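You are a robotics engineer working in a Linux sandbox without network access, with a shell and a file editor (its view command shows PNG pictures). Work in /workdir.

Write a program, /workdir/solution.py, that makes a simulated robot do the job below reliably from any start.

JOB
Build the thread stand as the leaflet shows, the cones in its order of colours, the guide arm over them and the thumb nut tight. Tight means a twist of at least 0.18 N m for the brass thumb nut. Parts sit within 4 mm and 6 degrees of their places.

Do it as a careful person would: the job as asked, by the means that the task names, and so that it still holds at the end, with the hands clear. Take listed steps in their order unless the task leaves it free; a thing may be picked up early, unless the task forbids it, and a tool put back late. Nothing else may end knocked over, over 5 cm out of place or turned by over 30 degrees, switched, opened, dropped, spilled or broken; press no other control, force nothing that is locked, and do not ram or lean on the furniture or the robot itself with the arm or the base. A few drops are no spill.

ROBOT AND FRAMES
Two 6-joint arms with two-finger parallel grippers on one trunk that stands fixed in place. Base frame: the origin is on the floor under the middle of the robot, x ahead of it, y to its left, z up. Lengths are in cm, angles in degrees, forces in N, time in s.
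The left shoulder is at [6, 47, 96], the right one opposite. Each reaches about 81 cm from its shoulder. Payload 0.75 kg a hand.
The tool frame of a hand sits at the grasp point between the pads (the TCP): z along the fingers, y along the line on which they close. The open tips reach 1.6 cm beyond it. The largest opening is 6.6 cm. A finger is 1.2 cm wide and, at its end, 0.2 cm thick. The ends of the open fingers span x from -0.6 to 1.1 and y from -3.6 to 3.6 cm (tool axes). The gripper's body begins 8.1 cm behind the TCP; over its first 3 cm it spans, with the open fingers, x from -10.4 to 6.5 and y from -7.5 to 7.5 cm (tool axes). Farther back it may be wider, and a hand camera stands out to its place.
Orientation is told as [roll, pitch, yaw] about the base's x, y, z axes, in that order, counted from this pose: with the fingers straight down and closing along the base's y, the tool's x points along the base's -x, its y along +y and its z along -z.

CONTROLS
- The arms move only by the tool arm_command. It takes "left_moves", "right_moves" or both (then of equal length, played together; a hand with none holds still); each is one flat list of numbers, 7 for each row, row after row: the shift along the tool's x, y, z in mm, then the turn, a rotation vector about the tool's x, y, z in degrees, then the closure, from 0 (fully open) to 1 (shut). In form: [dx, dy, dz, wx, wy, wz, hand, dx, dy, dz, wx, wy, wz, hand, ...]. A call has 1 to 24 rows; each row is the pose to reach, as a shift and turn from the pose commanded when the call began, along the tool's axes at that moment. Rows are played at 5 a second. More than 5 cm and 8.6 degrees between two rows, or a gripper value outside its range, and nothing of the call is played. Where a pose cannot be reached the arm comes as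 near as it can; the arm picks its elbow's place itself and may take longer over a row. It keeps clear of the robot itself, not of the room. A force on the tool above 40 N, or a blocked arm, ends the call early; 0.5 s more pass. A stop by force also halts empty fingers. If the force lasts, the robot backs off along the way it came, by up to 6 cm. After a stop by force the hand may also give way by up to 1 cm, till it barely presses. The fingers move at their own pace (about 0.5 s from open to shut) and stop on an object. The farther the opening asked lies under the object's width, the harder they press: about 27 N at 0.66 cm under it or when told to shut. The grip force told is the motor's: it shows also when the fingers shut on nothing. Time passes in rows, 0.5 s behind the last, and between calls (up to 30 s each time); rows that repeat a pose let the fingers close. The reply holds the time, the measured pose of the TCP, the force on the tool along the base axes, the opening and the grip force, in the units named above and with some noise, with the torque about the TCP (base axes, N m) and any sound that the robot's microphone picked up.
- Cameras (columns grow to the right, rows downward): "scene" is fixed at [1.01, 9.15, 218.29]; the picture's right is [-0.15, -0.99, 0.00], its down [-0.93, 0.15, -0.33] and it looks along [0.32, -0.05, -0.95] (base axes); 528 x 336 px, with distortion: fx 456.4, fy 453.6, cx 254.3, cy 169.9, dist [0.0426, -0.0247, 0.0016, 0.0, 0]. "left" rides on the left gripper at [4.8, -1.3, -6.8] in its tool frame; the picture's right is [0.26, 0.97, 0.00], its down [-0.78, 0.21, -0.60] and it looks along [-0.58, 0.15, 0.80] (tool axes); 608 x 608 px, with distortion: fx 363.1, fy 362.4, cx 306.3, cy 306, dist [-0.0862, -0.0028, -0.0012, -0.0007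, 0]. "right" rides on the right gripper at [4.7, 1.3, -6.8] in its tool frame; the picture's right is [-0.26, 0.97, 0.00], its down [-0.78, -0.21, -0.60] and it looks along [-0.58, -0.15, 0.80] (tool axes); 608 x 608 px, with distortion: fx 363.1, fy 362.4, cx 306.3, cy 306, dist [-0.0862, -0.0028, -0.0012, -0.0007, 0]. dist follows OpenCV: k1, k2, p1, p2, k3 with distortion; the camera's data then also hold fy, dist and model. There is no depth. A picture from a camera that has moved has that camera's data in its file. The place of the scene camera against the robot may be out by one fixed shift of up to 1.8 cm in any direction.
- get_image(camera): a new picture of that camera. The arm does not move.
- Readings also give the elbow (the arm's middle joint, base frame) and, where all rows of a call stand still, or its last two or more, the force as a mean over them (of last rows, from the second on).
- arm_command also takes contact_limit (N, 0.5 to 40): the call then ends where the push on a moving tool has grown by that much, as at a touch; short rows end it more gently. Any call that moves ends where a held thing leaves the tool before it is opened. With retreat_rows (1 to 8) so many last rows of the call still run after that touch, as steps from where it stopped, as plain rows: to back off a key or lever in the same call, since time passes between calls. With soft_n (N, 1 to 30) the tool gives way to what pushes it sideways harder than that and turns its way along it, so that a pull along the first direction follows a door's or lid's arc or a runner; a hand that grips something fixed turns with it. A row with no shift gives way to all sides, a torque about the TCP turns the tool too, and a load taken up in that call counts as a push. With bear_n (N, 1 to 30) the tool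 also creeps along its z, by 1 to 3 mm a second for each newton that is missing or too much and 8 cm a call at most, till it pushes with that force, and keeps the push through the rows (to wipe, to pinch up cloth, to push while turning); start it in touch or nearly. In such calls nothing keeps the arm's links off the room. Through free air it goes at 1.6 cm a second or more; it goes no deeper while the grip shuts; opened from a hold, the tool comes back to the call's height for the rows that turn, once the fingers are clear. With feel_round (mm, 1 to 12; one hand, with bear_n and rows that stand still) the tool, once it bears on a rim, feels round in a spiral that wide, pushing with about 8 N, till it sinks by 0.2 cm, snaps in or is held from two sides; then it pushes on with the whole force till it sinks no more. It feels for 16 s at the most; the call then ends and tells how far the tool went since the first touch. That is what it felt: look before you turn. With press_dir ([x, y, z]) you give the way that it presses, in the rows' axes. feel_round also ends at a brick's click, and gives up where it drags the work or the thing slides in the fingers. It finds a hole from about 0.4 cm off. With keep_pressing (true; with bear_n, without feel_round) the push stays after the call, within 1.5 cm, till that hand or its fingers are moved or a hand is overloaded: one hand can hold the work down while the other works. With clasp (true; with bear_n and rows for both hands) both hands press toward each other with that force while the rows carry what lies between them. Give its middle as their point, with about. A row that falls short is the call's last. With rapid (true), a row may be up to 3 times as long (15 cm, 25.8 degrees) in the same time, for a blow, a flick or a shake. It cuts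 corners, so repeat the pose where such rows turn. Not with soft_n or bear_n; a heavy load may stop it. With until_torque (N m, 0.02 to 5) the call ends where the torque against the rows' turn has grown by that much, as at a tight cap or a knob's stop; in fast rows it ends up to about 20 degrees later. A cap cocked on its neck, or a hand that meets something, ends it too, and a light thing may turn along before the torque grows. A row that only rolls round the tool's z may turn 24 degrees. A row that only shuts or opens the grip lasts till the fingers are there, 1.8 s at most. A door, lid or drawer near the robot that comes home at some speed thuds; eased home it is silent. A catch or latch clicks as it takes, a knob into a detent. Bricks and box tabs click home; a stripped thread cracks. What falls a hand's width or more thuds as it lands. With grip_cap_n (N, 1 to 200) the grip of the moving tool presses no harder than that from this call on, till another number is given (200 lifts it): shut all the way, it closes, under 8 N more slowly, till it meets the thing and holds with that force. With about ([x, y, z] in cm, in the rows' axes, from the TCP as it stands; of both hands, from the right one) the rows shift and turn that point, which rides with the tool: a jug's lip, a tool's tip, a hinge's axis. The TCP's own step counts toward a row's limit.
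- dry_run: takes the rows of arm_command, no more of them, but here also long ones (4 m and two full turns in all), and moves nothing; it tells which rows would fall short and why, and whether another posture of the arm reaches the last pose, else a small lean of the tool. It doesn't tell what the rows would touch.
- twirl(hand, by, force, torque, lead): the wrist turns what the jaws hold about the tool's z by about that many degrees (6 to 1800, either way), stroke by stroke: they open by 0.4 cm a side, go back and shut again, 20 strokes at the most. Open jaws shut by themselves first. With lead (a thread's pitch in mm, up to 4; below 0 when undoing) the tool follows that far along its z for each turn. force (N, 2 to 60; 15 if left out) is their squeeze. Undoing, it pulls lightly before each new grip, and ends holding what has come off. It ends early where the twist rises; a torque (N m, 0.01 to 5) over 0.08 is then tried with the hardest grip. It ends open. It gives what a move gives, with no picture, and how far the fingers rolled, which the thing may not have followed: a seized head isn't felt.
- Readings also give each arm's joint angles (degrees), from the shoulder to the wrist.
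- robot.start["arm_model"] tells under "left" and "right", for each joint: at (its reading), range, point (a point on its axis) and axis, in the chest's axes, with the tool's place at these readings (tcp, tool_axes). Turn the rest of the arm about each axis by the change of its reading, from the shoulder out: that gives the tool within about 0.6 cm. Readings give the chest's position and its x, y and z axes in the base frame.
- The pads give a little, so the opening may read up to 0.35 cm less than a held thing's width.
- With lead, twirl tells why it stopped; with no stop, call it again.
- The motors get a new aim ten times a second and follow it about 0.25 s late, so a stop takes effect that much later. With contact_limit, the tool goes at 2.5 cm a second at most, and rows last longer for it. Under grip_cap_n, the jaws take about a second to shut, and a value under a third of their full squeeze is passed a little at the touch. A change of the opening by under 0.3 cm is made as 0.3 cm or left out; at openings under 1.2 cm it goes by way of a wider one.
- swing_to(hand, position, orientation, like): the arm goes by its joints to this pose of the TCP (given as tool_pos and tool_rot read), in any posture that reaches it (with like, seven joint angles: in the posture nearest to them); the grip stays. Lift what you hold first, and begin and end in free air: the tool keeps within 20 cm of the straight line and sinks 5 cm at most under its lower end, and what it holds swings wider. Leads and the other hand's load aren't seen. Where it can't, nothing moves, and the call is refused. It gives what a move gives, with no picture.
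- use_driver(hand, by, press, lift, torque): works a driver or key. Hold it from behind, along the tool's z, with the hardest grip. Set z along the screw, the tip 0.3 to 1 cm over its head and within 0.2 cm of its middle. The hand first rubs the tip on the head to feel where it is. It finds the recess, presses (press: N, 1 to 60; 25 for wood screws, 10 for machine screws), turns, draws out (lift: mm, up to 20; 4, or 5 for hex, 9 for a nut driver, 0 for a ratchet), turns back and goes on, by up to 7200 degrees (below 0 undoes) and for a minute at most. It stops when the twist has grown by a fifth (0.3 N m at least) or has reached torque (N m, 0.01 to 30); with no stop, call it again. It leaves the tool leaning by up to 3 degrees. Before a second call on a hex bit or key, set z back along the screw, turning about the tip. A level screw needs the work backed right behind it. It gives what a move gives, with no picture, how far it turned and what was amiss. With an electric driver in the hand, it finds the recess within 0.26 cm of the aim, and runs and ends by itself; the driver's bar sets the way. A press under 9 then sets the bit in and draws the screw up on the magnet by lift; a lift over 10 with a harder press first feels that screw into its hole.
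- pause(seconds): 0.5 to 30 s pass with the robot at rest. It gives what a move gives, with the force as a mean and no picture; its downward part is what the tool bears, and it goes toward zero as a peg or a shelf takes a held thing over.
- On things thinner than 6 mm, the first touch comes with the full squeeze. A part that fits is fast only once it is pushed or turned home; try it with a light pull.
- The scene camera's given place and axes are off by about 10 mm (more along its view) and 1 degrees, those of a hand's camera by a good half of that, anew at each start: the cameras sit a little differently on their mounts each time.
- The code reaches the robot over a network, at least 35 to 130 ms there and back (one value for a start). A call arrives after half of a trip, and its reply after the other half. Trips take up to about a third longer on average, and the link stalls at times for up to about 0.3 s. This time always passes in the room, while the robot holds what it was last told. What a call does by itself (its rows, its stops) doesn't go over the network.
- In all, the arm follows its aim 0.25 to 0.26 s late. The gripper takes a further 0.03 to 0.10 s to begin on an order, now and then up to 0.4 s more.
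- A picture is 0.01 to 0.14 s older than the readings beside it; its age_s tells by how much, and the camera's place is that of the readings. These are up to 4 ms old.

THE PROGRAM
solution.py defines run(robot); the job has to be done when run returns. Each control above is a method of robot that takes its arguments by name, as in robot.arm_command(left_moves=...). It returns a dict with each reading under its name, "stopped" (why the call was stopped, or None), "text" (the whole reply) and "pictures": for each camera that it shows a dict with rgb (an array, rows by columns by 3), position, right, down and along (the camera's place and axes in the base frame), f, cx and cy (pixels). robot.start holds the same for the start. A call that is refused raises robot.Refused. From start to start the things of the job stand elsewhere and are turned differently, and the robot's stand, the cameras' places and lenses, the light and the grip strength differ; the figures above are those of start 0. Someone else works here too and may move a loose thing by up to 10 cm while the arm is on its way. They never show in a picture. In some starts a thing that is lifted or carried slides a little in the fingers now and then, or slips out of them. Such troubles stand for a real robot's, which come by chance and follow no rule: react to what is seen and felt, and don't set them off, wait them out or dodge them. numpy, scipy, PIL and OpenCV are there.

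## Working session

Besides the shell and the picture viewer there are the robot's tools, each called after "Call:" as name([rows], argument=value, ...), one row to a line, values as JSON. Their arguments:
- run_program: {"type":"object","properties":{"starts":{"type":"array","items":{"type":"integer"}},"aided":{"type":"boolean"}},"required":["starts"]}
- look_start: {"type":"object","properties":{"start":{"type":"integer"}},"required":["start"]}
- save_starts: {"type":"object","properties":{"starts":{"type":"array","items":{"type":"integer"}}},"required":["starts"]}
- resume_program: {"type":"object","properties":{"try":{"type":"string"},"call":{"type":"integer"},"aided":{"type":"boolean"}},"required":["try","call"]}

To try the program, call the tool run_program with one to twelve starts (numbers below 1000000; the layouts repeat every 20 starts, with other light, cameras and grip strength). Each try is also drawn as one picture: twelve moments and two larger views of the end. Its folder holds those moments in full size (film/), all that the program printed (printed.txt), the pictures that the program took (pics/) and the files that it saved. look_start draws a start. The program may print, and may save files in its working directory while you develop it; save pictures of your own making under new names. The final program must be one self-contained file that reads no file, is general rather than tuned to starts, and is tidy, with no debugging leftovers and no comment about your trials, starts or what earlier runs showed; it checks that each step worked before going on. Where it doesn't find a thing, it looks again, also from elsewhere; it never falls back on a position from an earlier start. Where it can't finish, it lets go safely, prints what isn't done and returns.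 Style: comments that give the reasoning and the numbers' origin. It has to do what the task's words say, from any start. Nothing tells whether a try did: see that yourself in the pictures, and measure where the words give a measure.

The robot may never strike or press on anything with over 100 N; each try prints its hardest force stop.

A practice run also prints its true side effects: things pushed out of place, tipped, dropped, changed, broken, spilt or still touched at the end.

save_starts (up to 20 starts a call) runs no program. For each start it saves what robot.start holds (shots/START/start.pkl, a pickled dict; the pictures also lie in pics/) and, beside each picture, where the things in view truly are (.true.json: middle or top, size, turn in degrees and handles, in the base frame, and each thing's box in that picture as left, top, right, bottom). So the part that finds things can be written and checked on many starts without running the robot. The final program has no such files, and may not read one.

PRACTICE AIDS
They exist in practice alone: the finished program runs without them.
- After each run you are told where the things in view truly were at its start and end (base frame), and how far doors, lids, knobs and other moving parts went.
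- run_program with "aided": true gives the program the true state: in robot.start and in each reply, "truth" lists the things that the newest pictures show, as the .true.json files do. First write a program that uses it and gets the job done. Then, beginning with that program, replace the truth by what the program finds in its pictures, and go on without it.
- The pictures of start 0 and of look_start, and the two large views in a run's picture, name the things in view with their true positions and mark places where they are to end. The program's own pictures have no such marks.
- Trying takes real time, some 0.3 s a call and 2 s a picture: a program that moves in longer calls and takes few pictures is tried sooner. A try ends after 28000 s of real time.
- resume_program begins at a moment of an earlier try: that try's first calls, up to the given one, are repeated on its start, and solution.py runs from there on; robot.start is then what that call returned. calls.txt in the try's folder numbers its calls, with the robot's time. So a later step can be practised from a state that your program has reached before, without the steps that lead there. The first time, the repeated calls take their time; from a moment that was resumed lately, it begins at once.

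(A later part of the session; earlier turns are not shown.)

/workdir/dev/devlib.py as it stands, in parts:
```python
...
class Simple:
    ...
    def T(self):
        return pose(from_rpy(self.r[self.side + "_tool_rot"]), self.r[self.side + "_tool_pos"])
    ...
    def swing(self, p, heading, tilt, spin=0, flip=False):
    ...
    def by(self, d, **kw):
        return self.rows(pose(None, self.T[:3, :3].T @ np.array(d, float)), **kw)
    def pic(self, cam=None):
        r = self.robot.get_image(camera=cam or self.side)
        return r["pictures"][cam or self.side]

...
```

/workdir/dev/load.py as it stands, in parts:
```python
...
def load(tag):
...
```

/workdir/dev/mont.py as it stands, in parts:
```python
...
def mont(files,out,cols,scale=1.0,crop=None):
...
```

```bash
cd /workdir/dev && cat t9.py t10.py pv.py mont.py e3.py; cat ../layouts.txt | head -80; ls ../runs ../runs/005_start9* | head -40
```

```text
from load import *
import sys
out=pickle.load(open('camfits.pkl','rb'))
def grav(k,q):
    T,P,A=k.chain(q); pts=[P[2],P[4],P[4]+T[:3,2]*8-T[:3,0]*1.0]
    return np.array([sum(m*(np.cross(A[j],p-P[j])@-UP*-1 if 0 else np.cross(p-P[j],-UP)@A[j])/100 for p,lim,m in zip(pts,(2,3,6),(8,4,8)) if j<lim) for j in range(6)])
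def design(o,mode):
    k,q=o['kin'],o['q']; T,P,A=k.chain(q); C=o['C0']; p=C[:3,3]
    Jq=np.vstack([np.cross(A,p-P).T,A.T])*np.pi/180
    Jm=np.zeros((6,6)); Jm[:3,:3]=C[:3,:3]; Jm[3:,3:]=C[:3,:3]*np.pi/180
    cols=[Jq,Jm]; sd=[3]*6+[.5]*3+[.6]*3
    g=grav(k,q)
    if 'g' in mode: cols.append((Jq*g)[:,1:5]); sd+=[1,1,3,3]
    if 's' in mode: cols.append((Jq*np.tanh(g/.05))[:,3:5]); sd+=[1,1]
    if 'b' in mode:
        sg=np.zeros(6)
        for a,b in zip(o['hist'][:-1],o['hist'][1:]): sg=np.clip(sg+(b-a)/.3,-1,1)
        cols.append(Jq*sg); sd+=[.5]*6
    if 'q' in mode: cols.append(Jq*(q-[45,25,80,0,50,0])/60); sd+=[1]*6
    if 't' in mode: cols.append(np.eye(6)[:,:3]); sd+=[1]*3
    if 'r' in mode:
        B=np.vstack([np.cross(np.eye(3),p-P[0]).T,np.eye(3)])*np.pi/180; cols.append(B[:,:2]); sd+=[1]*2
    if 'l' in mode: cols.append(np.vstack([np.array([unit(P[2]-P[1]),unit(P[4]-P[2])]).T,np.zeros((3,2))])); sd+=[.3]*2
    return np.hstack(cols),np.array(sd,float)
if __name__=='__main__':
  for st in ('start9','start0','start7'):
    for side in ('left','right'):
        O=[o for o in out if o['tag'].endswith(st) and o['side']==side and o['quality']>.55]
        Y=np.array([np.r_[o['C'][:3,3]-o['C0'][:3,3],rotvec(o['C'][:3,:3]@o['C0'][:3,:3].T)] for o in O]); U=np.array([1,1,1,57.3,57.3,57.3])
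        print(st,side,len(O),'raw',(Y*U).mean(0),(Y*U).std(0))
        for mode in sys.argv[1:]:
            A=np.array([design(o,mode)[0] for o in O]); sd=design(O[0],mode)[1]; W=U/.1; w=np.ones(len(O))
            for it in range(4):
                M=(A*W[:,None]*w[:,None,None]).reshape(-1,len(sd)); x=np.linalg.solve(M.T@M+np.diag(1/sd**2),M.T@(Y*W*w[:,None]).ravel()); r=(Y-A@x)*U
                n=np.linalg.norm(r,axis=1); w=(n<4*np.median(n))*1.
            print('  ',mode,int(w.sum()),r[w>0].std(0),np.round(x,1).tolist() if mode==sys.argv[-1] else '')
from ba import *
groups={}
for i in range(20):
    s=pickle.load(open(f'../shots/{i}/start.pkl','rb'))
    for c in ('left','right'):
        groups[i,c]=[(View(s['pictures'][c]),s[c+'_width'])]
NOM={c:inv(readT(s,c))@camera_pose(s['pictures'][c]) for c in ('left','right')}
acc={c:[] for c in NOM}
for i in (9,0,7):
    for k,p in allpics(f'004_start{i}').items():
        if p['side']=='scene' or isinstance(k,str): continue
        w=p['reading'][p['side']+'_width']; acc[p['side']].append(inv(readT(p['reading'],p['side']))@camera_pose(p))
        if 2<w<6 or k%5==0 and w>6: groups[i,p['side']].append((View(withrgb(p)),w))
for c in NOM:
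    A=np.array(acc[c]); u,_,vt=np.linalg.svd(A[:,:3,:3].mean(0)); NOM[c]=pose(u@vt,A[:,:3,3].mean(0)); print(c,np.round(NOM[c][:3].ravel(),3).tolist(),A[:,:3,3].std(0))
def fingers(w): return [('finger+',pose(None,[0,w/2,0])),('finger-',pose(None,[0,-w/2,0]))]
S={n:make(n) for n in ('finger+','finger-')}
def coarse_f(v,C,w):
    th=fingers(w); E=edges(v,C,th,S); P=np.vstack([apply(inv(C)@T,e.points) for e,(n,T) in zip(E,th)]); N=np.vstack([e.normal for e in E]); px=np.vstack([e.px for e in E])
    mid=np.vstack([np.tile(v.lens.project(apply(inv(C)@T,[0,(1 if n[-1]=='+' else -1)*.8,-1.5])),(len(e.px),1)) for e,(n,T) in zip(E,th)])
    N=N*np.sign(((px-mid)*N).sum(1))[:,None]
    g=np.log(cv2.GaussianBlur(v.colour[...,0],(0,0),2)+15)
    G=np.stack(np.meshgrid(np.arange(-1.3,1.31,.1),np.arange(-1.3,1.31,.1),np.arange(-2.5,2.6,.25)),-1).reshape(-1,3)
    q=v.lens.project(P[None]-G[:,None]); f=lambda q:g[np.clip(q[...,1].astype(int),0,607),np.clip(q[...,0].astype(int),0,607)]
    sc=(np.clip(f(q+5*N)-f(q-5*N),-.6,.6)*v.inside(q)).mean(1); return C@pose(None,G[sc.argmax()])
M={k:coarse_f(g[0][0],NOM[k[1]],g[0][1]) for k,g in groups.items()}
par=['ax','az','bx','bz','t','ux','uy','oy','ox','lx','ly']; D0=dict(D['finger'])
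for sp in (8,6,5,4,3,3,2,2,1.5,1.5,1.2,1.2,1,1):
    S={n:make(n) for n in S}; dS={}
    for n in S:
        for a in par:
            d=dict(D['finger']); d[a]+=1e-6; dS[n,a]=(make(n,d).rows[:,:3]-S[n].rows[:,:3])/1e-6
    N=len(par); H=np.eye(N)*10; g=np.array([10*(D0[a]-D['finger'][a]) for a in par]); keep=[]; Q={}
    for k,G in groups.items():
        C=M[k]; A=np.zeros((N+6,N+6)); b=np.zeros(N+6); sw=tw=0
        for v,w in G:
            th=fingers(w)
            for (n,T),e in zip(th,edges(v,C,th,S)):
                e.search(int(3*sp)+2); r,w_,a,X=e.match(C,T,sp); w_=w_/len(G)**.5; sw+=w_.sum(); tw+=e.weight.sum()/len(G)**.5
                J=np.c_[np.array([(dS[n,p][e.index]*a).sum(1) for p in par]).T,-a,-np.cross(X-C[:3,3],a)]; A+=J.T@(J*w_[:,None]); b+=J.T@(w_*r)
        R=NOM[k[1]][:3,:3]; W=np.zeros((6,6)); W[:3,:3]=R@np.diag(1/np.array([.3,.3,.9])**2)@R.T; W[3:,3:]=np.eye(3)/np.radians(.4)**2
        A[N:,N:]+=W; b[N:]+=W@np.r_[NOM[k[1]][:3,3]-C[:3,3],rotvec(R@C[:3,:3].T)]; Q[k]=sw/tw
        Ki=np.linalg.inv(A[N:,N:]); H+=A[:N,:N]-A[:N,N:]@Ki@A[N:,:N]; g+=b[:N]-A[:N,N:]@Ki@b[N:]; keep.append((k,Ki,A[N:,:N],b[N:]))
    x=np.linalg.solve(H,g)
    for a,d in zip(par,x): D['finger'][a]+=d
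    for k,Ki,B,b in keep: M[k]=nudge(M[k],Ki@(b-B@x))
print({a:round(float(v),2) for a,v in D['finger'].items()}, np.sort(list(Q.values()))[::4])
X=np.array([np.r_[(inv(NOM[k[1]])@M[k])[:3,3],np.degrees(rotvec((inv(NOM[k[1]])@M[k])[:3,:3]))] for k in M]); print(X.mean(0),X.std(0),abs(X).max(0))
for k,x in zip(M,X):
    if k[0] in (9,0,7): print(k,x)
json.dump(D,open('dims.json','w'))
ims=[]
for k,j in (((9,'left'),-1),((9,'right'),-2),((5,'left'),0)):
    v,w=groups[k][j]; th=fingers(w); E=edges(v,M[k],th,S)
    for e,(n,T) in zip(E,th): e.search(5); e.match(M[k],T,1)
    ims.append(overlay(v,E))
mont(ims,'../v/a.png',3)
import sys, numpy as np, glob, os
from PIL import Image, ImageDraw
from mont import mont
# usage: pv.py run cols scale name[r][:crop] ...   (r = turn upright first; g = brighten)
if os.path.exists('/workdir/v/a.png'): os.remove('/workdir/v/a.png')
run=sorted(glob.glob(f'/workdir/runs/{sys.argv[1]}*'))[0]; cols=int(sys.argv[2]); sc=float(sys.argv[3]); ims=[]
for n in sys.argv[4:]:
    crop=None
    if ':' in n: n,c=n.split(':'); crop=[int(x) for x in c.split(',')]
    r='r' in n; g='g' in n; n=n.rstrip('rg')
    f=sorted(glob.glob(f'{run}/pics/{int(n):03d}_*.png'))[0]
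    im=Image.open(f).convert('RGB')
    if g: im=im.point(lambda v:255*(v/255)**.5)
    if r: im=im.rotate(180)
    if crop: im=im.crop(crop)
    im=im.resize((int(im.width*sc),int(im.height*sc)),Image.LANCZOS)
    ImageDraw.Draw(im).text((3,3),f.split('/')[-1],fill=(255,255,0))
    ims.append(np.array(im))
mont(ims,'/workdir/v/a.png',cols)
import sys, numpy as np
from PIL import Image
def mont(files,out,cols,scale=1.0,crop=None):
    ims=[Image.open(f).convert('RGB') if isinstance(f,str) else Image.fromarray(f) for f in files]
    if crop: ims=[i.crop(crop) for i in ims]
    ims=[i.resize((int(i.width*scale),int(i.height*scale)),Image.LANCZOS) for i in ims]
    w=max(i.width for i in ims);h=max(i.height for i in ims)
    rows=(len(ims)+cols-1)//cols
    M=Image.new('RGB',(w*cols,h*rows))
    for k,i in enumerate(ims): M.paste(i,((k%cols)*w,(k//cols)*h))
    M.save(out)
def main(robot):
    L, A = Simple(robot, "left"), Simple(robot, "right")
    L.swing([22, 36, 104], -30, 10)
    A.swing([36, -12, 95], 45, 35)
    k = A.kin; data = []
    def line(T, tag, **kw):
        A.rows(inv(A.goal) @ T, **kw); A.goal = T; data.append(dict(tag=tag, cmd=T, n=len(robot.log) - 1))
    qa = k.inverse(A.goal); qb = qa + [3, 5, 3, 3, 3, 3]
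    for i in range(8):
        line(k.forward(qb), "b", hold=2); line(k.forward(qa), "a", hold=2)
    for i in range(4):
        line(k.forward(qb), "b slow", hold=2, step=0.4); line(k.forward(qa), "a slow", hold=2, step=0.4)
    line(k.forward(qb), "b", hold=2)
    for i in range(1, 16):
        line(k.forward(qb + i * 0.1), "creep", hold=1)
    for i in range(4):
        A.r = robot.pause(seconds=3); data.append(dict(tag="pause", cmd=A.goal, n=len(robot.log) - 1))
    pickle.dump(data, open("data.pkl", "wb"))
    # close views
    for p, h, t, s in [([40,-26,86],10,35,0), ([41,-22,86],-25,40,0), ([42,-36,86],35,45,0), ([43,-34,97],10,45,0), ([45,-37,98],40,40,0), ([44,-31,101],-10,15,0), ([33,-24,83],30,10,0), ([33,-22,82],-30,25,0), ([33,-14,81],60,25,0)]:
        if A.swing(p, h, t, s): A.pic()
    A.swing([28, -22, 105], 30, 10)
    for p, h, t, s in [([30,17,88],-30,0,0), ([29,23,80],-45,30,0), ([28,12,80],-60,20,0), ([28,12,90],-60,20,0), ([36,33,92],-20,20,0), ([47,34,90],-20,20,0), ([40,24,90],-30,0,0)]:
        if L.swing(p, h, t, s): L.pic()
    # the right gripper as the left camera sees it
    L.swing([25, 22, 104], -60, 45)
    A.swing([38, -3, 102], 0, 0); L.pic()
    A.swing([38, -3, 102], 80, 0); L.pic()
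    A.swing([36, -3, 100], 40, 45); L.pic()
    print(" " * 2500)
== 0 [38.77, 15.7, 98.1] [0.5, 0.5, -0.1] [31.55, -72.68, 100.27] [1.4, 1.4, 0.0] [0.02, 0.01, 96.02] [6.0, 47.0, 0.0] [6.0, -47.0, 0.0]
    scene [  1.01   9.15 218.29] [ 0.3211 -0.0503 -0.9457] 456.4 (336, 528, 3) [ 0.0426 -0.0247  0.0016  0.      0.    ] radial
    left [ 34.12  14.39 105.02] [ 0.5713  0.1581 -0.8054] 363.1 (608, 608, 3) [-0.0862 -0.0028 -0.0012 -0.0007  0.    ] radial
    right [ 26.83 -71.57 107.14] [ 0.5572 -0.1335 -0.8196] 363.1 (608, 608, 3) [-0.0862 -0.0028 -0.0012 -0.0007  0.    ] radial
   spindle [([60.0, -20.0, 79.3], -90.0), ([60.0, -24.5, 79.3], -90.0), ([60.0, -29.0, 79.3], -90.0)]
   cone dish [([42.0, 20.7, 74.8], -111.0), ([52.2, 22.1, 74.8], 146.0), ([60.9, 20.5, 74.8], -90.0)]
   tapered sleeve [([40.0, 11.0, 75.6], 34.0), ([39.1, -9.7, 75.6], 115.0), ([45.4, 0.5, 75.6], 5.0)]
   overlock cone [([53.8, 30.5, 79.0], 179.0), ([69.3, 30.7, 79.0], 25.0), ([46.1, 32.0, 79.0], -91.0)]
   square mast [([60.0, -34.5, 85.6], -90.0)]
   thread guide arm [([45.7, -25.4, 74.9], -53.0)]
   brass thumb nut [([46.0, -9.4, 74.7], 38.0)]
   thread stand leaflet [([74.7, 4.0, 87.3], -90.0)]
== 1 [28.58, 4.99, 105.71] [0.7, 0.3, -0.1] [42.66, -31.53, 104.45] [-0.1, 0.5, 0.0] [0.01, 0.02, 96.02] [6.0, 47.0, 0.0] [6.0, -47.0, 0.0]
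    scene [ 10.9   -3.55 176.49] [ 0.2305  0.0097 -0.973 ] 421.0 (336, 528, 3) [ 0.0426 -0.0247  0.0016  0.      0.    ] radial
    left [ 23.89   3.67 112.58] [ 0.5736  0.1603 -0.8033] 363.1 (608, 608, 3) [-0.0862 -0.0028 -0.0012 -0.0007  0.    ] radial
    right [ 37.88 -30.29 111.23] [ 0.5707 -0.1564 -0.8061] 363.1 (608, 608, 3) [-0.0862 -0.0028 -0.0012 -0.0007  0.    ] radial
   spindle [([50.0, -25.0, 79.3], -90.0), ([50.0, -29.5, 79.3], -90.0), ([50.0, -34.0, 79.3], -90.0)]
   cone dish [([30.1, 15.9, 74.8], -172.0), ([39.1, 14.1, 74.8], -161.0), ([37.5, -0.3, 74.8], -108.0)]
   tapered sleeve [([27.2, 24.7, 75.6], -106.0), ([29.7, 4.7, 75.6], -28.0), ([46.8, 13.4, 75.6], -64.0)]
   overlock cone [([41.7, 26.7, 79.0], -18.0), ([62.7, 27.4, 79.0], 112.0), ([33.7, 24.3, 79.0], -96.0)]
   square mast [([50.0, -39.5, 85.6], -90.0)]
   thread guide arm [([40.5, -32.5, 74.9], -102.0)]
   brass thumb nut [([33.4, -10.1, 74.7], 110.0)]
   thread stand leaflet [([64.5, -7.1, 87.3], -89.0)]
== 2 [33.98, 9.87, 98.07] [0.6, 0.4, -0.1] [30.11, -74.07, 99.41] [1.4, 1.3, 0.0] [-0.02, -0.02, 96.0] [6.0, 47.0, 0.0] [6.0, -47.0, 0.0]
    scene [  5.07 -84.77 156.8 ] [ 0.3319  0.6169 -0.7136] 323.3 (336, 528, 3) [ 0.0426 -0.0247  0.0016  0.      0.    ] radial
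    left [ 29.23   8.5  104.99] [ 0.5705  0.1608 -0.8054] 363.1 (608, 608, 3) [-0.0862 -0.0028 -0.0012 -0.0007  0.    ] radial
    right [ 25.66 -72.98 106.27] [ 0.5584 -0.1315 -0.8191] 363.1 (608, 608, 3) [-0.0862 -0.0028 -0.0012 -0.0007  0.    ] radial
   spindle [([55.0, -25.0, 79.3], -90.0), ([55.0, -29.5, 79.3], -90.0), ([55.0, -34.0, 79.3], -90.0)]
   cone dish [([35.6, 16.0, 74.8], -105.0), ([45.8, 11.8, 74.8], 36.0), ([55.1, 14.7, 74.8], -84.0)]
   tapered sleeve [([37.7, 8.3, 75.6], 40.0), ([42.7, -2.4, 75.6], -169.0)]
   overlock cone [([51.6, 27.2, 79.0], -91.0), ([65.9, 26.5, 79.0], -68.0), ([42.1, 26.3, 79.0], -7.0)]
   square mast [([55.0, -39.5, 85.6], -90.0)]
   thread guide arm [([44.9, -27.7, 74.9], -84.0)]
   brass thumb nut [([37.1, 0.1, 74.7], -61.0)]
   thread stand leaflet [([70.1, -1.2, 87.3], -91.0)]
== 3 [32.1, 14.95, 106.46] [0.5, 0.4, -0.1] [32.79, -71.53, 102.75] [1.3, 1.6, 0.0] [0.0, 0.0, 95.99] [6.0, 47.0, 0.0] [6.0, -47.0, 0.0]
    scene [ 19.05 -15.58 189.09] [ 0.2632  0.1136 -0.958 ] 426.2 (336, 528, 3) [ 0.0426 -0.0247  0.0016  0.      0.    ] radial
    left [ 27.47  13.64 113.37] [ 0.5716  0.1595 -0.8049] 363.1 (608, 608, 3) [-0.0862 -0.0028 -0.0012 -0.0007  0.    ] radial
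    right [ 28.12 -70.35 109.64] [ 0.5539 -0.1344 -0.8216] 363.1 (608, 608, 3) [-0.0862 -0.0028 -0.0012 -0.0007  0.    ] radial
   spindle [([60.0, -20.0, 79.3], -90.0), ([60.0, -24.5, 79.3], -90.0), ([60.0, -29.0, 79.3], -90.0)]
   cone dish [([37.1, 10.9, 74.8], 164.0), ([43.6, 20.8, 74.8], 179.0), ([66.4, 20.5, 74.8], -73.0)]
   tapered sleeve [([46.4, 5.0, 75.6], -175.0), ([38.1, 0.0, 75.6], -109.0), ([46.2, -4.0, 75.6], 45.0)]
   overlock cone [([54.6, 36.5, 79.0], -105.0), ([76.9, 24.5, 79.0], 128.0), ([41.5, 30.8, 79.0], 89.0)]
   square mast [([60.0, -34.5, 85.6], -90.0)]
   thread guide arm [([48.5, -34.1, 74.9], -73.0)]
   brass thumb nut [([51.1, 17.7, 74.7], -170.0)]
== 4 [33.08, 12.63, 100.76] [0.5, 0.5, 0.0] [33.48, -11.41, 98.15] [-0.4, 0.3, 0.1] [0.01, 0.01, 96.0] [6.0, 47.0, 0.0] [6.0, -47.0, 0.0]
    scene [ 15.47  23.47 172.56] [ 0.2582 -0.2128 -0.9424] 362.7 (336, 528, 3) [ 0.0426 -0.0247  0.0016  0.      0.    ] radial
    left [ 28.43  11.27 107.67] [ 0.5704  0.1601 -0.8055] 363.1 (608, 608, 3) [-0.0862 -0.0028 -0.0012 -0.0007  0.    ] radial
    right [ 28.71 -10.   104.89] [ 0.5725 -0.1575 -0.8046] 363.1 (608, 608, 3) [-0.0862 -0.0028 -0.0012 -0.0007  0.    ] radial
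   spindle [([50.0, -20.0, 79.3], -90.0), ([50.0, -24.5, 79.3], -90.0)]
   cone dish [([32.0, 10.9, 74.8], -96.0), ([40.3, 16.5, 74.8], 1.0), ([48.5, 18.8, 74.8], -11.0)]
   tapered sleeve [([33.2, -11.3, 75.6], -33.0), ([30.0, -0.2, 75.6], 149.0), ([27.1, -17.0, 75.6], -10.0)]
   overlock cone [([44.3, 31.0, 79.0], -143.0), ([52.6, 31.7, 79.0], -88.0), ([30.3, 20.4, 79.0], -62.0)]
   square mast [([50.0, -34.5, 85.6], -90.0)]
   thread guide arm [([38.1, -28.3, 74.9], -97.0)]
   brass thumb nut [([31.4, -5.4, 74.7], -179.0)]
   thread stand leaflet [([64.7, 4.0, 87.3], -90.0)]
== 5 [31.42, 16.5, 109.62] [0.6, 0.4, 0.0] [33.66, -10.9, 98.03] [-0.6, 0.4, 0.2] [-0.01, -0.03, 96.0] [6.0, 47.0, 0.0] [6.0, -47.0, 0.0]
    scene [ 15.88  25.22 170.54] [ 0.2896 -0.1891 -0.9383] 412.2 (336, 528, 3) [ 0.0426 -0.0247  0.0016  0.      0.    ] radial
    left [ 26.67  15.14 116.53] [ 0.5721  0.1606 -0.8043] 363.1 (608, 608, 3) [-0.0862 -0.0028 -0.0012 -0.0007  0.    ] radial
    right [ 29.03  -9.51 104.81] [ 0.5724 -0.1586 -0.8045] 363.1 (608, 608, 3) [-0.0862 -0.0028 -0.0012 -0.0007  0.    ] radial
   spindle [([50.0, -15.0, 79.3], -90.0), ([50.0, -19.5, 79.3], -90.0), ([50.0, -24.0, 79.3], -90.0)]
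   cone dish [([29.7, 16.6, 74.8], 21.0), ([32.8, 27.9, 74.8], -18.0), ([46.2, 26.4, 74.8], -71.0)]
   tapered sleeve [([29.7, -0.7, 75.6], 111.0), ([35.5, 9.1, 75.6], 74.0), ([29.6, 8.0, 75.6], 112.0)]
   overlock cone [([41.8, 35.6, 79.0], -167.0), ([61.3, 36.0, 79.0], -81.0), ([31.4, 37.1, 79.0], -2.0)]
   square mast [([50.0, -29.5, 85.6], -90.0)]
   thread guide arm [([34.5, -19.1, 74.9], 27.0)]
   brass thumb nut [([51.1, -7.8, 74.7], 66.0)]
   thread stand leaflet [([64.7, 9.0, 87.3], -90.0)]
== 6 [31.89, 15.54, 102.57] [0.6, 0.4, 0.0] [32.37, -14.39, 103.83] [-0.4, 0.3, 0.1] [0.0, 0.0, 95.99] [6.0, 47.0, 0.0] [6.0, -47.0, 0.0]
    scene [ 11.75  73.03 146.13] [ 0.4307 -0.6463 -0.6299] 437.2 (336, 528, 3) [ 0.0426 -0.0247  0.0016  0.      0.    ] radial
    left [ 27.24  14.26 109.45] [ 0.5715  0.16   -0.8049] 363.1 (608, 608, 3) [-0.0862 -0.0028 -0.0012 -0.0007  0.    ] radial
    right [ 27.52 -13.13 110.57] [ 0.5722 -0.1573 -0.8049] 363.1 (608, 608, 3) [-0.0862 -0.0028 -0.0012 -0.0007  0.    ] radial
   spindle [([55.0, -15.0, 79.3], -90.0), ([55.0, -19.5, 79.3], -90.0), ([55.0, -24.0, 79.3], -90.0)]
   cone dish [([35.4, 23.9, 74.8], -97.0), ([49.5, 26.1, 74.8], -88.0), ([35.7, 14.4, 74.8], -179.0)]
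   tapered sleeve [([35.3, -7.1, 75.6], -22.0), ([37.2, -0.2, 75.6], -96.0), ([49.2, -28.8, 75.6], -34.0)]
   overlock cone [([51.1, 35.5, 79.0], 16.0), ([70.3, 32.4, 79.0], -118.0), ([40.3, 36.2, 79.0], 156.0)]
   square mast [([55.0, -29.5, 85.6], -90.0)]
../runs:
002_start11
003_start9
004_start0
004_start7
004_start9
005_start9

../runs/005_start9:
calls.txt
data.pkl
film
film.png
log.pkl
pics
printed.txt
solution.py
```

View /workdir/start0/pics/000_scene.png

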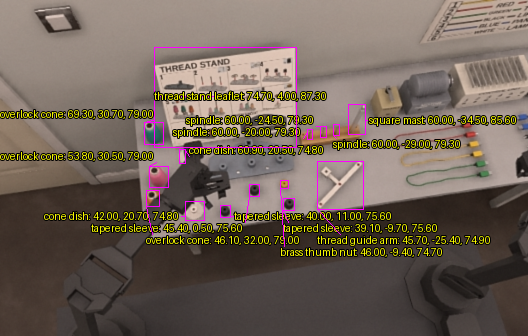

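View /workdir/start0/pics/000_left.png

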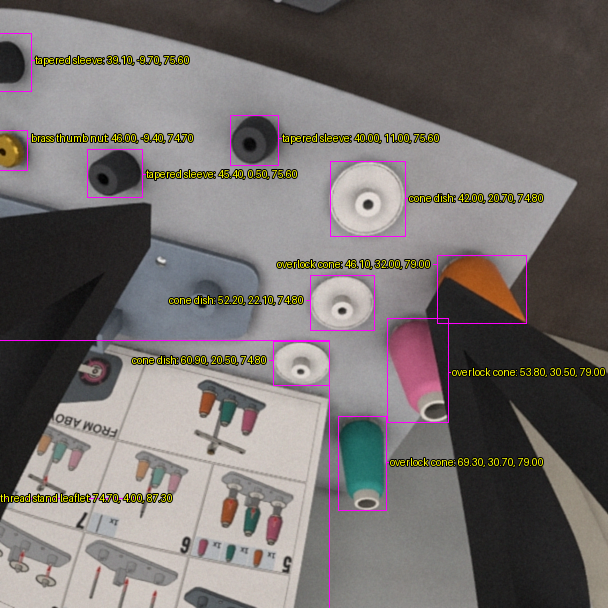

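```bash
cd /workdir/dev && cat plot.py && cat > lay.py <<'EOF'
import pickle,glob,json,numpy as np
L={}
for i in range(20):
    things={}
    for f in glob.glob(f'/workdir/shots/{i}/pics/*.true.json'):
        j=json.load(open(f))
        if i==0 and 'scene' in f: print(json.dumps(j)[:600])
        for t in (j if isinstance(j,list) else j.get('things',j)):
            c=t.get('centre') or t.get('middle')
            things[(t['name'],tuple(np.round(c[:2],0)))]=t
    L[i]=list(things.values())
pickle.dump(L,open('lay.pkl','wb'))
for i in L:
    d={}
    for t in L[i]: d.setdefault(t['name'].split()[-1],[]).append([round(t['centre'][0]),round(t['centre'][1])]+([round(t['yaw'])] if 'arm' in t['name'] else []))
    print(i,' '.join(f"{k}:{v}" for k,v in d.items() if k not in('spindle',)).replace(', ',','))
EOF
python lay.py
```

```text
import numpy as np, cv2
COL=dict(r=(0,0,220),g=(0,150,0),b=(220,0,0),k=(0,0,0),m=(200,0,200),c=(180,180,0))
class Fig:
    def __init__(s,rows,cols,w=260,h=220): s.r,s.c,s.w,s.h=rows,cols,w,h; s.d={}; s.t={}
    def add(s,i,j,x,y,col='k',title=None):
        s.d.setdefault((i,j),[]).append((np.asarray(x,float),np.asarray(y,float),col))
        if title: s.t[(i,j)]=title
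    def save(s,f='/workdir/v/a.png'):
        im=np.full((s.r*s.h,s.c*s.w,3),255,np.uint8)
        for (i,j),L in s.d.items():
            X=np.concatenate([l[0] for l in L]);Y=np.concatenate([l[1] for l in L])
            x0,x1,y0,y1=X.min(),X.max()+1e-9,Y.min(),Y.max()+1e-9
            P=lambda x,y:(int(j*s.w+8+(x-x0)/(x1-x0)*(s.w-16)),int((i+1)*s.h-18-(y-y0)/(y1-y0)*(s.h-36)))
            cv2.rectangle(im,P(x0,y0),P(x1,y1),(180,180,180))
            if y0<0<y1: cv2.line(im,P(x0,0),P(x1,0),(200,200,200))
            if x0<0<x1: cv2.line(im,P(0,y0),P(0,y1),(200,200,200))
            for x,y,c in L:
                for a,b in zip(x,y): cv2.circle(im,P(a,b),2,COL[c],-1)
            cv2.putText(im,'%s y %.2f..%.2f'%(s.t.get((i,j),''),y0,y1),(j*s.w+8,i*s.h+13),0,.42,(0,0,0),1,cv2.LINE_AA)
            cv2.putText(im,'x %.2f..%.2f'%(x0,x1),(j*s.w+8,(i+1)*s.h-5),0,.42,(0,0,0),1,cv2.LINE_AA)
        cv2.imwrite(f,im)
{"time_s": 0.0, "things": [{"name": "spindle", "centre": [60.0, -20.0, 79.3], "size": [0.8, 0.8, 9.5], "yaw": -90.0, "tilt": 0, "foot_top_z": [74.6, 84.1], "box": [307, 129, 312, 139]}, {"name": "cone dish", "centre": [42.0, 20.7, 74.8], "size": [6.0, 6.0, 1.6], "yaw": -111.0, "tilt": 0, "foot_top_z": [74.0, 75.6], "box": [185, 201, 204, 220]}, {"name": "tapered sleeve", "centre": [40.0, 11.0, 75.6], "size": [3.3, 3.3, 3.2], "yaw": 34.0, "tilt": 0, "foot_top_z": [74.0, 77.2], "box": [220, 205, 230, 217]}, {"name": "overlock cone", "centre": [53.8, 30.5, 79.0], "size": [5.6, 5.3, 10.0], "yaw": 
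0 dish:[[42,21],[52,22],[61,20]] sleeve:[[40,11],[39,-10],[45,0]] cone:[[54,30],[69,31],[46,32]] mast:[[60,-34]] arm:[[46,-25,-53]] nut:[[46,-9]] leaflet:[[75,4]]
1 dish:[[30,16],[39,14],[38,0]] sleeve:[[27,25],[30,5],[47,13]] cone:[[42,27],[63,27],[34,24]] mast:[[50,-40]] arm:[[40,-32,-102]] nut:[[33,-10]] leaflet:[[64,-7]]
2 dish:[[36,16],[46,12],[55,15]] sleeve:[[38,8],[43,-2]] cone:[[52,27],[66,26],[42,26]] mast:[[55,-40]] arm:[[45,-28,-84]] nut:[[37,0]] leaflet:[[70,-1]]
3 dish:[[37,11],[44,21],[66,20]] sleeve:[[46,5],[38,0],[46,-4]] cone:[[55,36],[77,24],[42,31]] mast:[[60,-34]] arm:[[48,-34,-73]] nut:[[51,18]]
4 dish:[[32,11],[40,16],[48,19]] sleeve:[[33,-11],[30,0],[27,-17]] cone:[[44,31],[53,32],[30,20]] mast:[[50,-34]] arm:[[38,-28,-97]] nut:[[31,-5]] leaflet:[[65,4]]
5 dish:[[30,17],[33,28],[46,26]] sleeve:[[30,-1],[36,9],[30,8]] cone:[[42,36],[61,36],[31,37]] mast:[[50,-30]] arm:[[34,-19,27]] nut:[[51,-8]] leaflet:[[65,9]]
6 dish:[[35,24],[50,26],[36,14]] sleeve:[[35,-7],[37,0],[49,-29]] cone:[[51,36],[70,32],[40,36]] mast:[[55,-30]] arm:[[69,-32,94]] nut:[[43,-37]] leaflet:[[69,5]]
7 dish:[[41,26],[42,15],[51,16]] sleeve:[[33,10],[33,-14],[32,-5]] cone:[[65,26],[52,27],[32,21]] mast:[[50,-40]] arm:[[40,-30,-80]] nut:[[30,-31]] leaflet:[[65,-1]]
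8 dish:[[32,20],[42,21],[50,21]] sleeve:[[33,9],[34,-19],[28,-5]] cone:[[43,30],[62,30],[35,34]] mast:[[50,-34]] arm:[[35,-33,145]] nut:[[34,-6]] leaflet:[[65,4]]
9 dish:[[32,20],[42,21],[51,20]] sleeve:[[37,11],[32,-3],[36,-10]] cone:[[42,30],[53,32],[30,32]] mast:[[50,-34]] arm:[[38,-26,84]] nut:[[30,8]] leaflet:[[65,4]]
10 dish:[[33,18],[50,29],[50,21]] sleeve:[[31,9],[41,19],[35,-9]] cone:[[42,30],[64,31],[34,29]] mast:[[50,-34]] arm:[[33,-28,70]] nut:[[59,-22]] leaflet:[[65,4]]
11 dish:[[31,14],[42,15],[32,2]] sleeve:[[33,30],[35,-7],[29,-20]] cone:[[44,24],[62,26],[35,23]] mast:[[50,-40]] arm:[[40,-30,101]] nut:[[31,-30]] leaflet:[[64,-2]]
12 dish:[[37,20],[46,21],[55,23]] sleeve:[[41,-11],[33,-2],[64,-23]] cone:[[59,31],[40,9],[36,30]] mast:[[55,-34]] arm:[[37,-26,-100]] nut:[[42,-2]] leaflet:[[70,4]]
13 dish:[[32,19],[42,19],[51,19]] sleeve:[[33,-11],[51,-16],[57,-24]] cone:[[46,30],[55,31],[33,29]] mast:[[50,-34]] arm:[[35,-27,72]] nut:[[31,-2]] leaflet:[[65,4]]
14 dish:[[29,17],[42,27],[50,26]] sleeve:[[31,8],[33,0],[29,23]] cone:[[38,17],[46,36],[34,30]] mast:[[50,-30]] arm:[[36,-34,64]] nut:[[33,-6]] leaflet:[[65,9]]
15 dish:[[35,11],[47,13],[56,14]] sleeve:[[47,20],[40,0],[39,-14]] cone:[[69,25],[60,22],[37,20]] mast:[[55,-44]] arm:[[46,-40,-85]] nut:[[36,-30]] leaflet:[[70,-6]]
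16 dish:[[31,28],[41,24],[50,27]] sleeve:[[30,14],[35,-11],[38,4]] cone:[[45,36],[63,36],[36,39]] mast:[[50,-30]] arm:[[38,-29,100]] nut:[[34,-3]] leaflet:[[65,9]]
17 dish:[[33,25],[42,30],[53,31]] sleeve:[[35,-14],[31,3],[30,10]] cone:[[37,12],[66,31],[48,21]] mast:[[50,-34]] arm:[[37,-26,179]] nut:[[33,-8]] leaflet:[[64,2]]
18 dish:[[29,19],[38,19],[50,19]] sleeve:[[31,10],[32,3],[58,-27]] cone:[[40,35],[48,31],[31,30]] mast:[[50,-34]] arm:[[38,-34,53]] nut:[[35,-4]] leaflet:[[65,4]]
19 dish:[[40,8],[43,26],[53,27]] sleeve:[[34,22],[39,-4],[34,-15]] cone:[[50,36],[60,36],[36,37]] mast:[[55,-30]] arm:[[45,-28,-85]] nut:[[36,-21]] leaflet:[[70,9]]
```

```bash
cd /workdir/dev && python - <<'EOF'
import pickle,numpy as np
from mont import mont
ims=[]
for i in range(20):
    s=pickle.load(open(f'../shots/{i}/start.pkl','rb'))
    ims.append(np.ascontiguousarray(s['pictures']['right' if i in(1,4,5,6,9,12,13) else 'left']['rgb'][::-1,::-1]))
mont(ims,'../v/a.png',5,0.5)
print(s['arm_model']['left']['range'],s['arm_model']['right']['range'])
EOF
ls ../runs/005_start9/pics
```

```text
[[-175.0, 175.0], [-104.0, 70.0], [0.0, 0.0], [2.0, 178.0], [-175.0, 175.0], [-105.0, 126.0], [-175.0, 175.0]] [[-175.0, 175.0], [-104.0, 70.0], [0.0, 0.0], [2.0, 178.0], [-175.0, 175.0], [-105.0, 126.0], [-175.0, 175.0]]
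000_left.json
000_left.png
000_right.json
000_right.png
000_scene.json
000_scene.png
063_right.json
063_right.png
065_right.json
065_right.png
068_right.json
068_right.png
070_right.json
070_right.png
073_right.json
073_right.png
075_right.json
075_right.png
077_right.json
077_right.png
079_right.json
079_right.png
082_right.json
082_right.png
085_left.json
085_left.png
088_left.json
088_left.png
090_left.json
090_left.png
092_left.json
092_left.png
094_left.json
094_left.png
097_left.json
097_left.png
099_left.json
099_left.png
102_left.json
102_left.png
105_left.json
105_left.png
107_left.json
107_left.png
```

View /workdir/v/a.png

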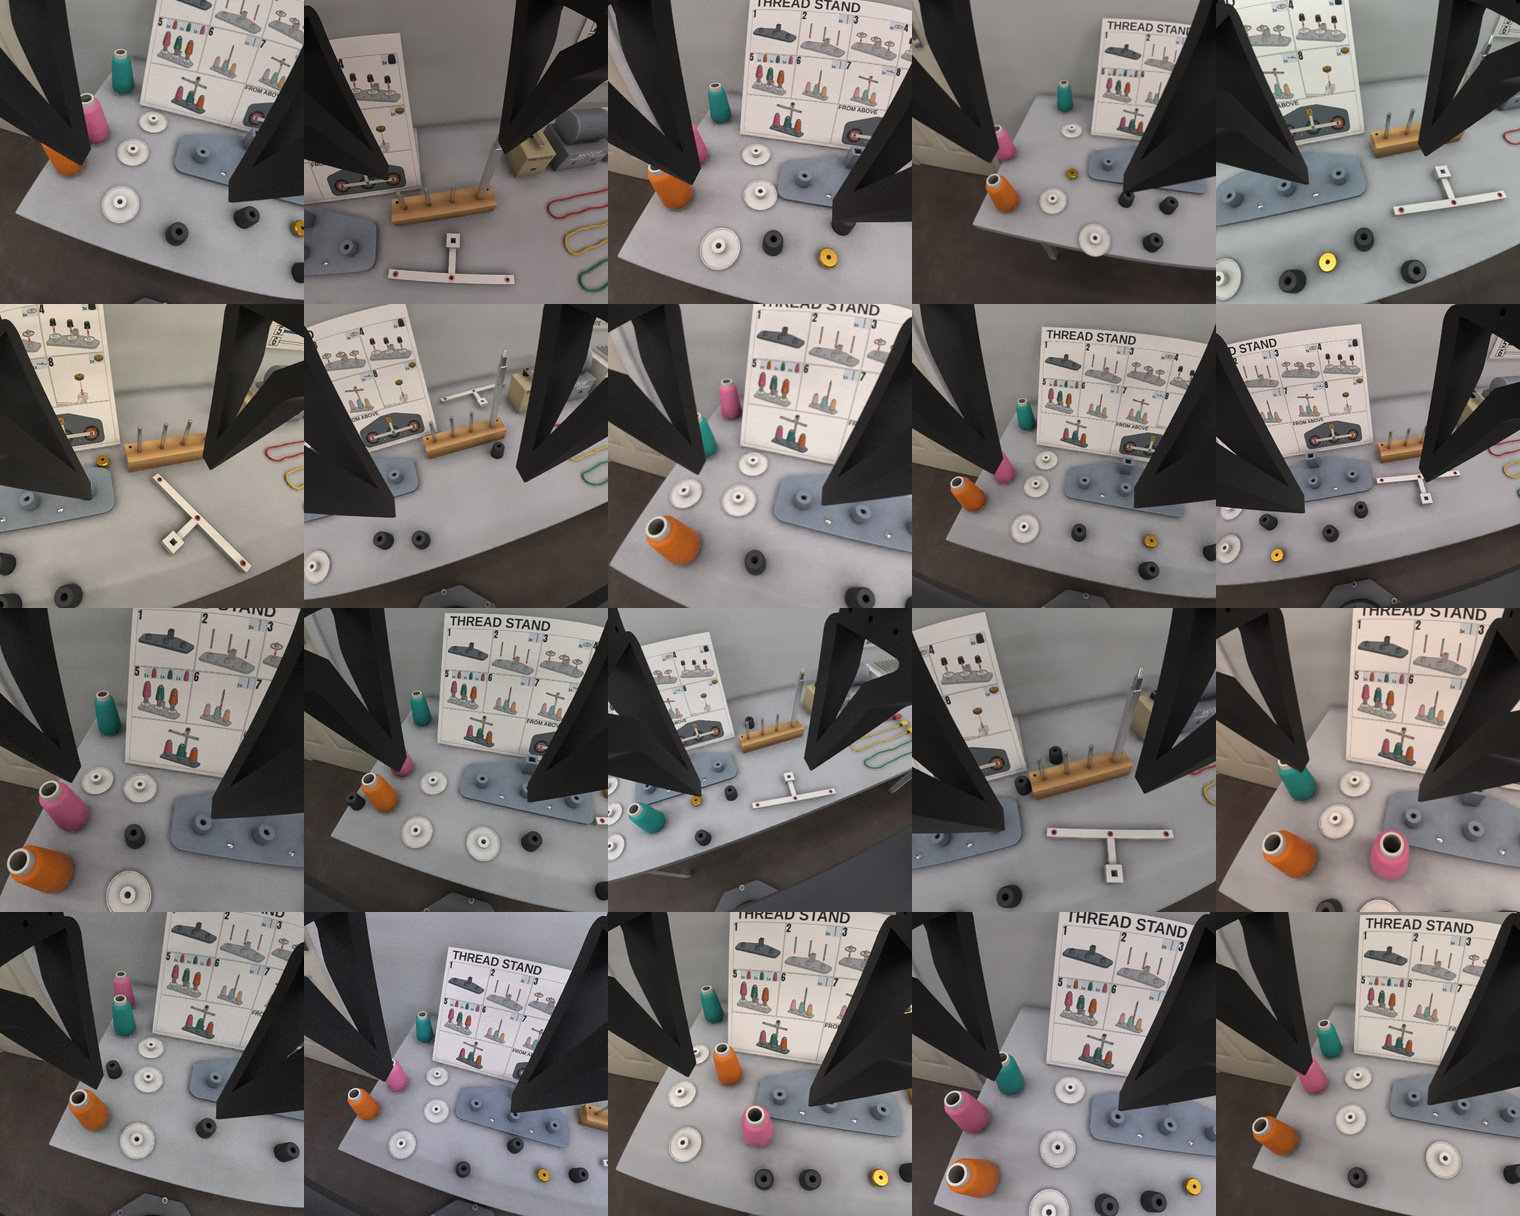

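```bash
cd /workdir/dev && python pv.py 005_start9 3 0.85 102rg 105rg 107rg 63r 70r 90r
```

```text
(no output)
```

View /workdir/v/a.png

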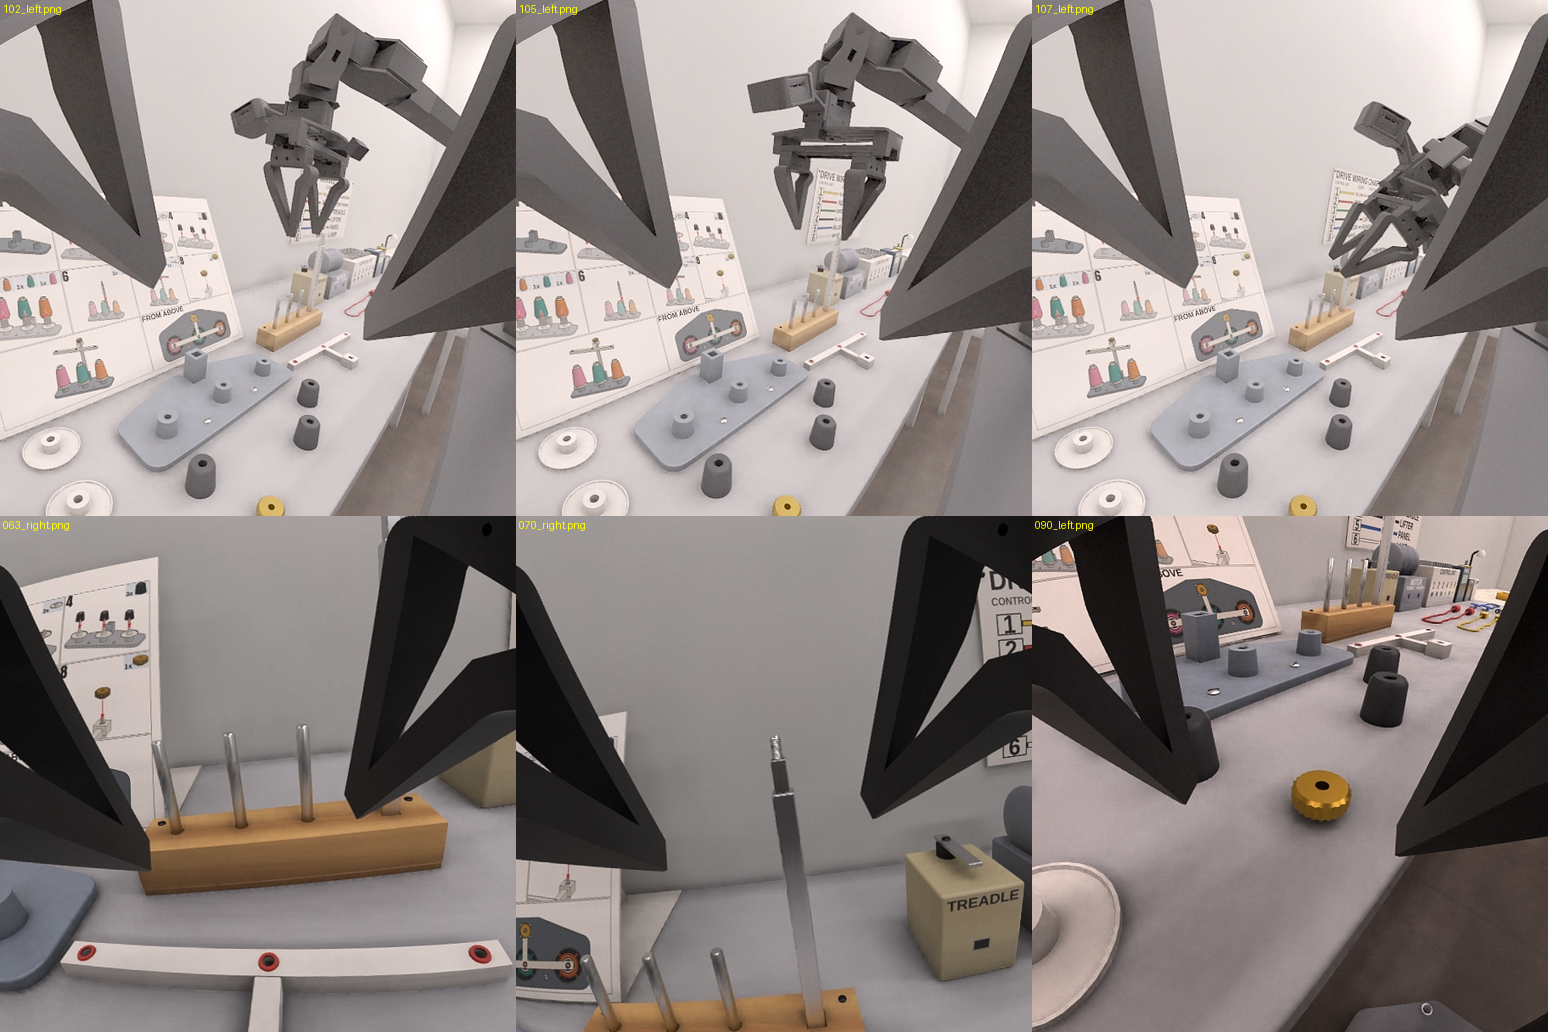

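```bash
cd /workdir/dev && cat > e4.py <<'EOF'
def main(robot):
    L, A = Simple(robot, "left"), Simple(robot, "right")
    L.show = A.show = lambda tag="": None
    for arm, s in ((L, 1), (A, -1)):
        arm.by([0, 0, max(0.1, 108 - arm.T[2, 3])], step=4)
    L.swing([22, 48, 108], 0, 0); A.swing([22, -48, 108], 0, 0)
    for arm, s in ((L, 1), (A, -1)):
        for p, h, t in [([33, 8, 108], -10, -8), ([28, 24, 106], -40, 5), ([32, 27, 110], 5, -12), ([48, 30, 109], 0, -5), ([50, 24, 106], -85, -10), ([36, 10, 104], -12, 20)]:
            if arm.swing([p[0], s * p[1], p[2]], s * h, t):
                arm.r = robot.pause(seconds=0.5); arm.pic()
        arm.swing([22, s * 48, 108], 0, 0)
    print(" " * 2500)
EOF
cat core.py devlib.py e4.py > ../solution.py
```

```text
(no output)
```

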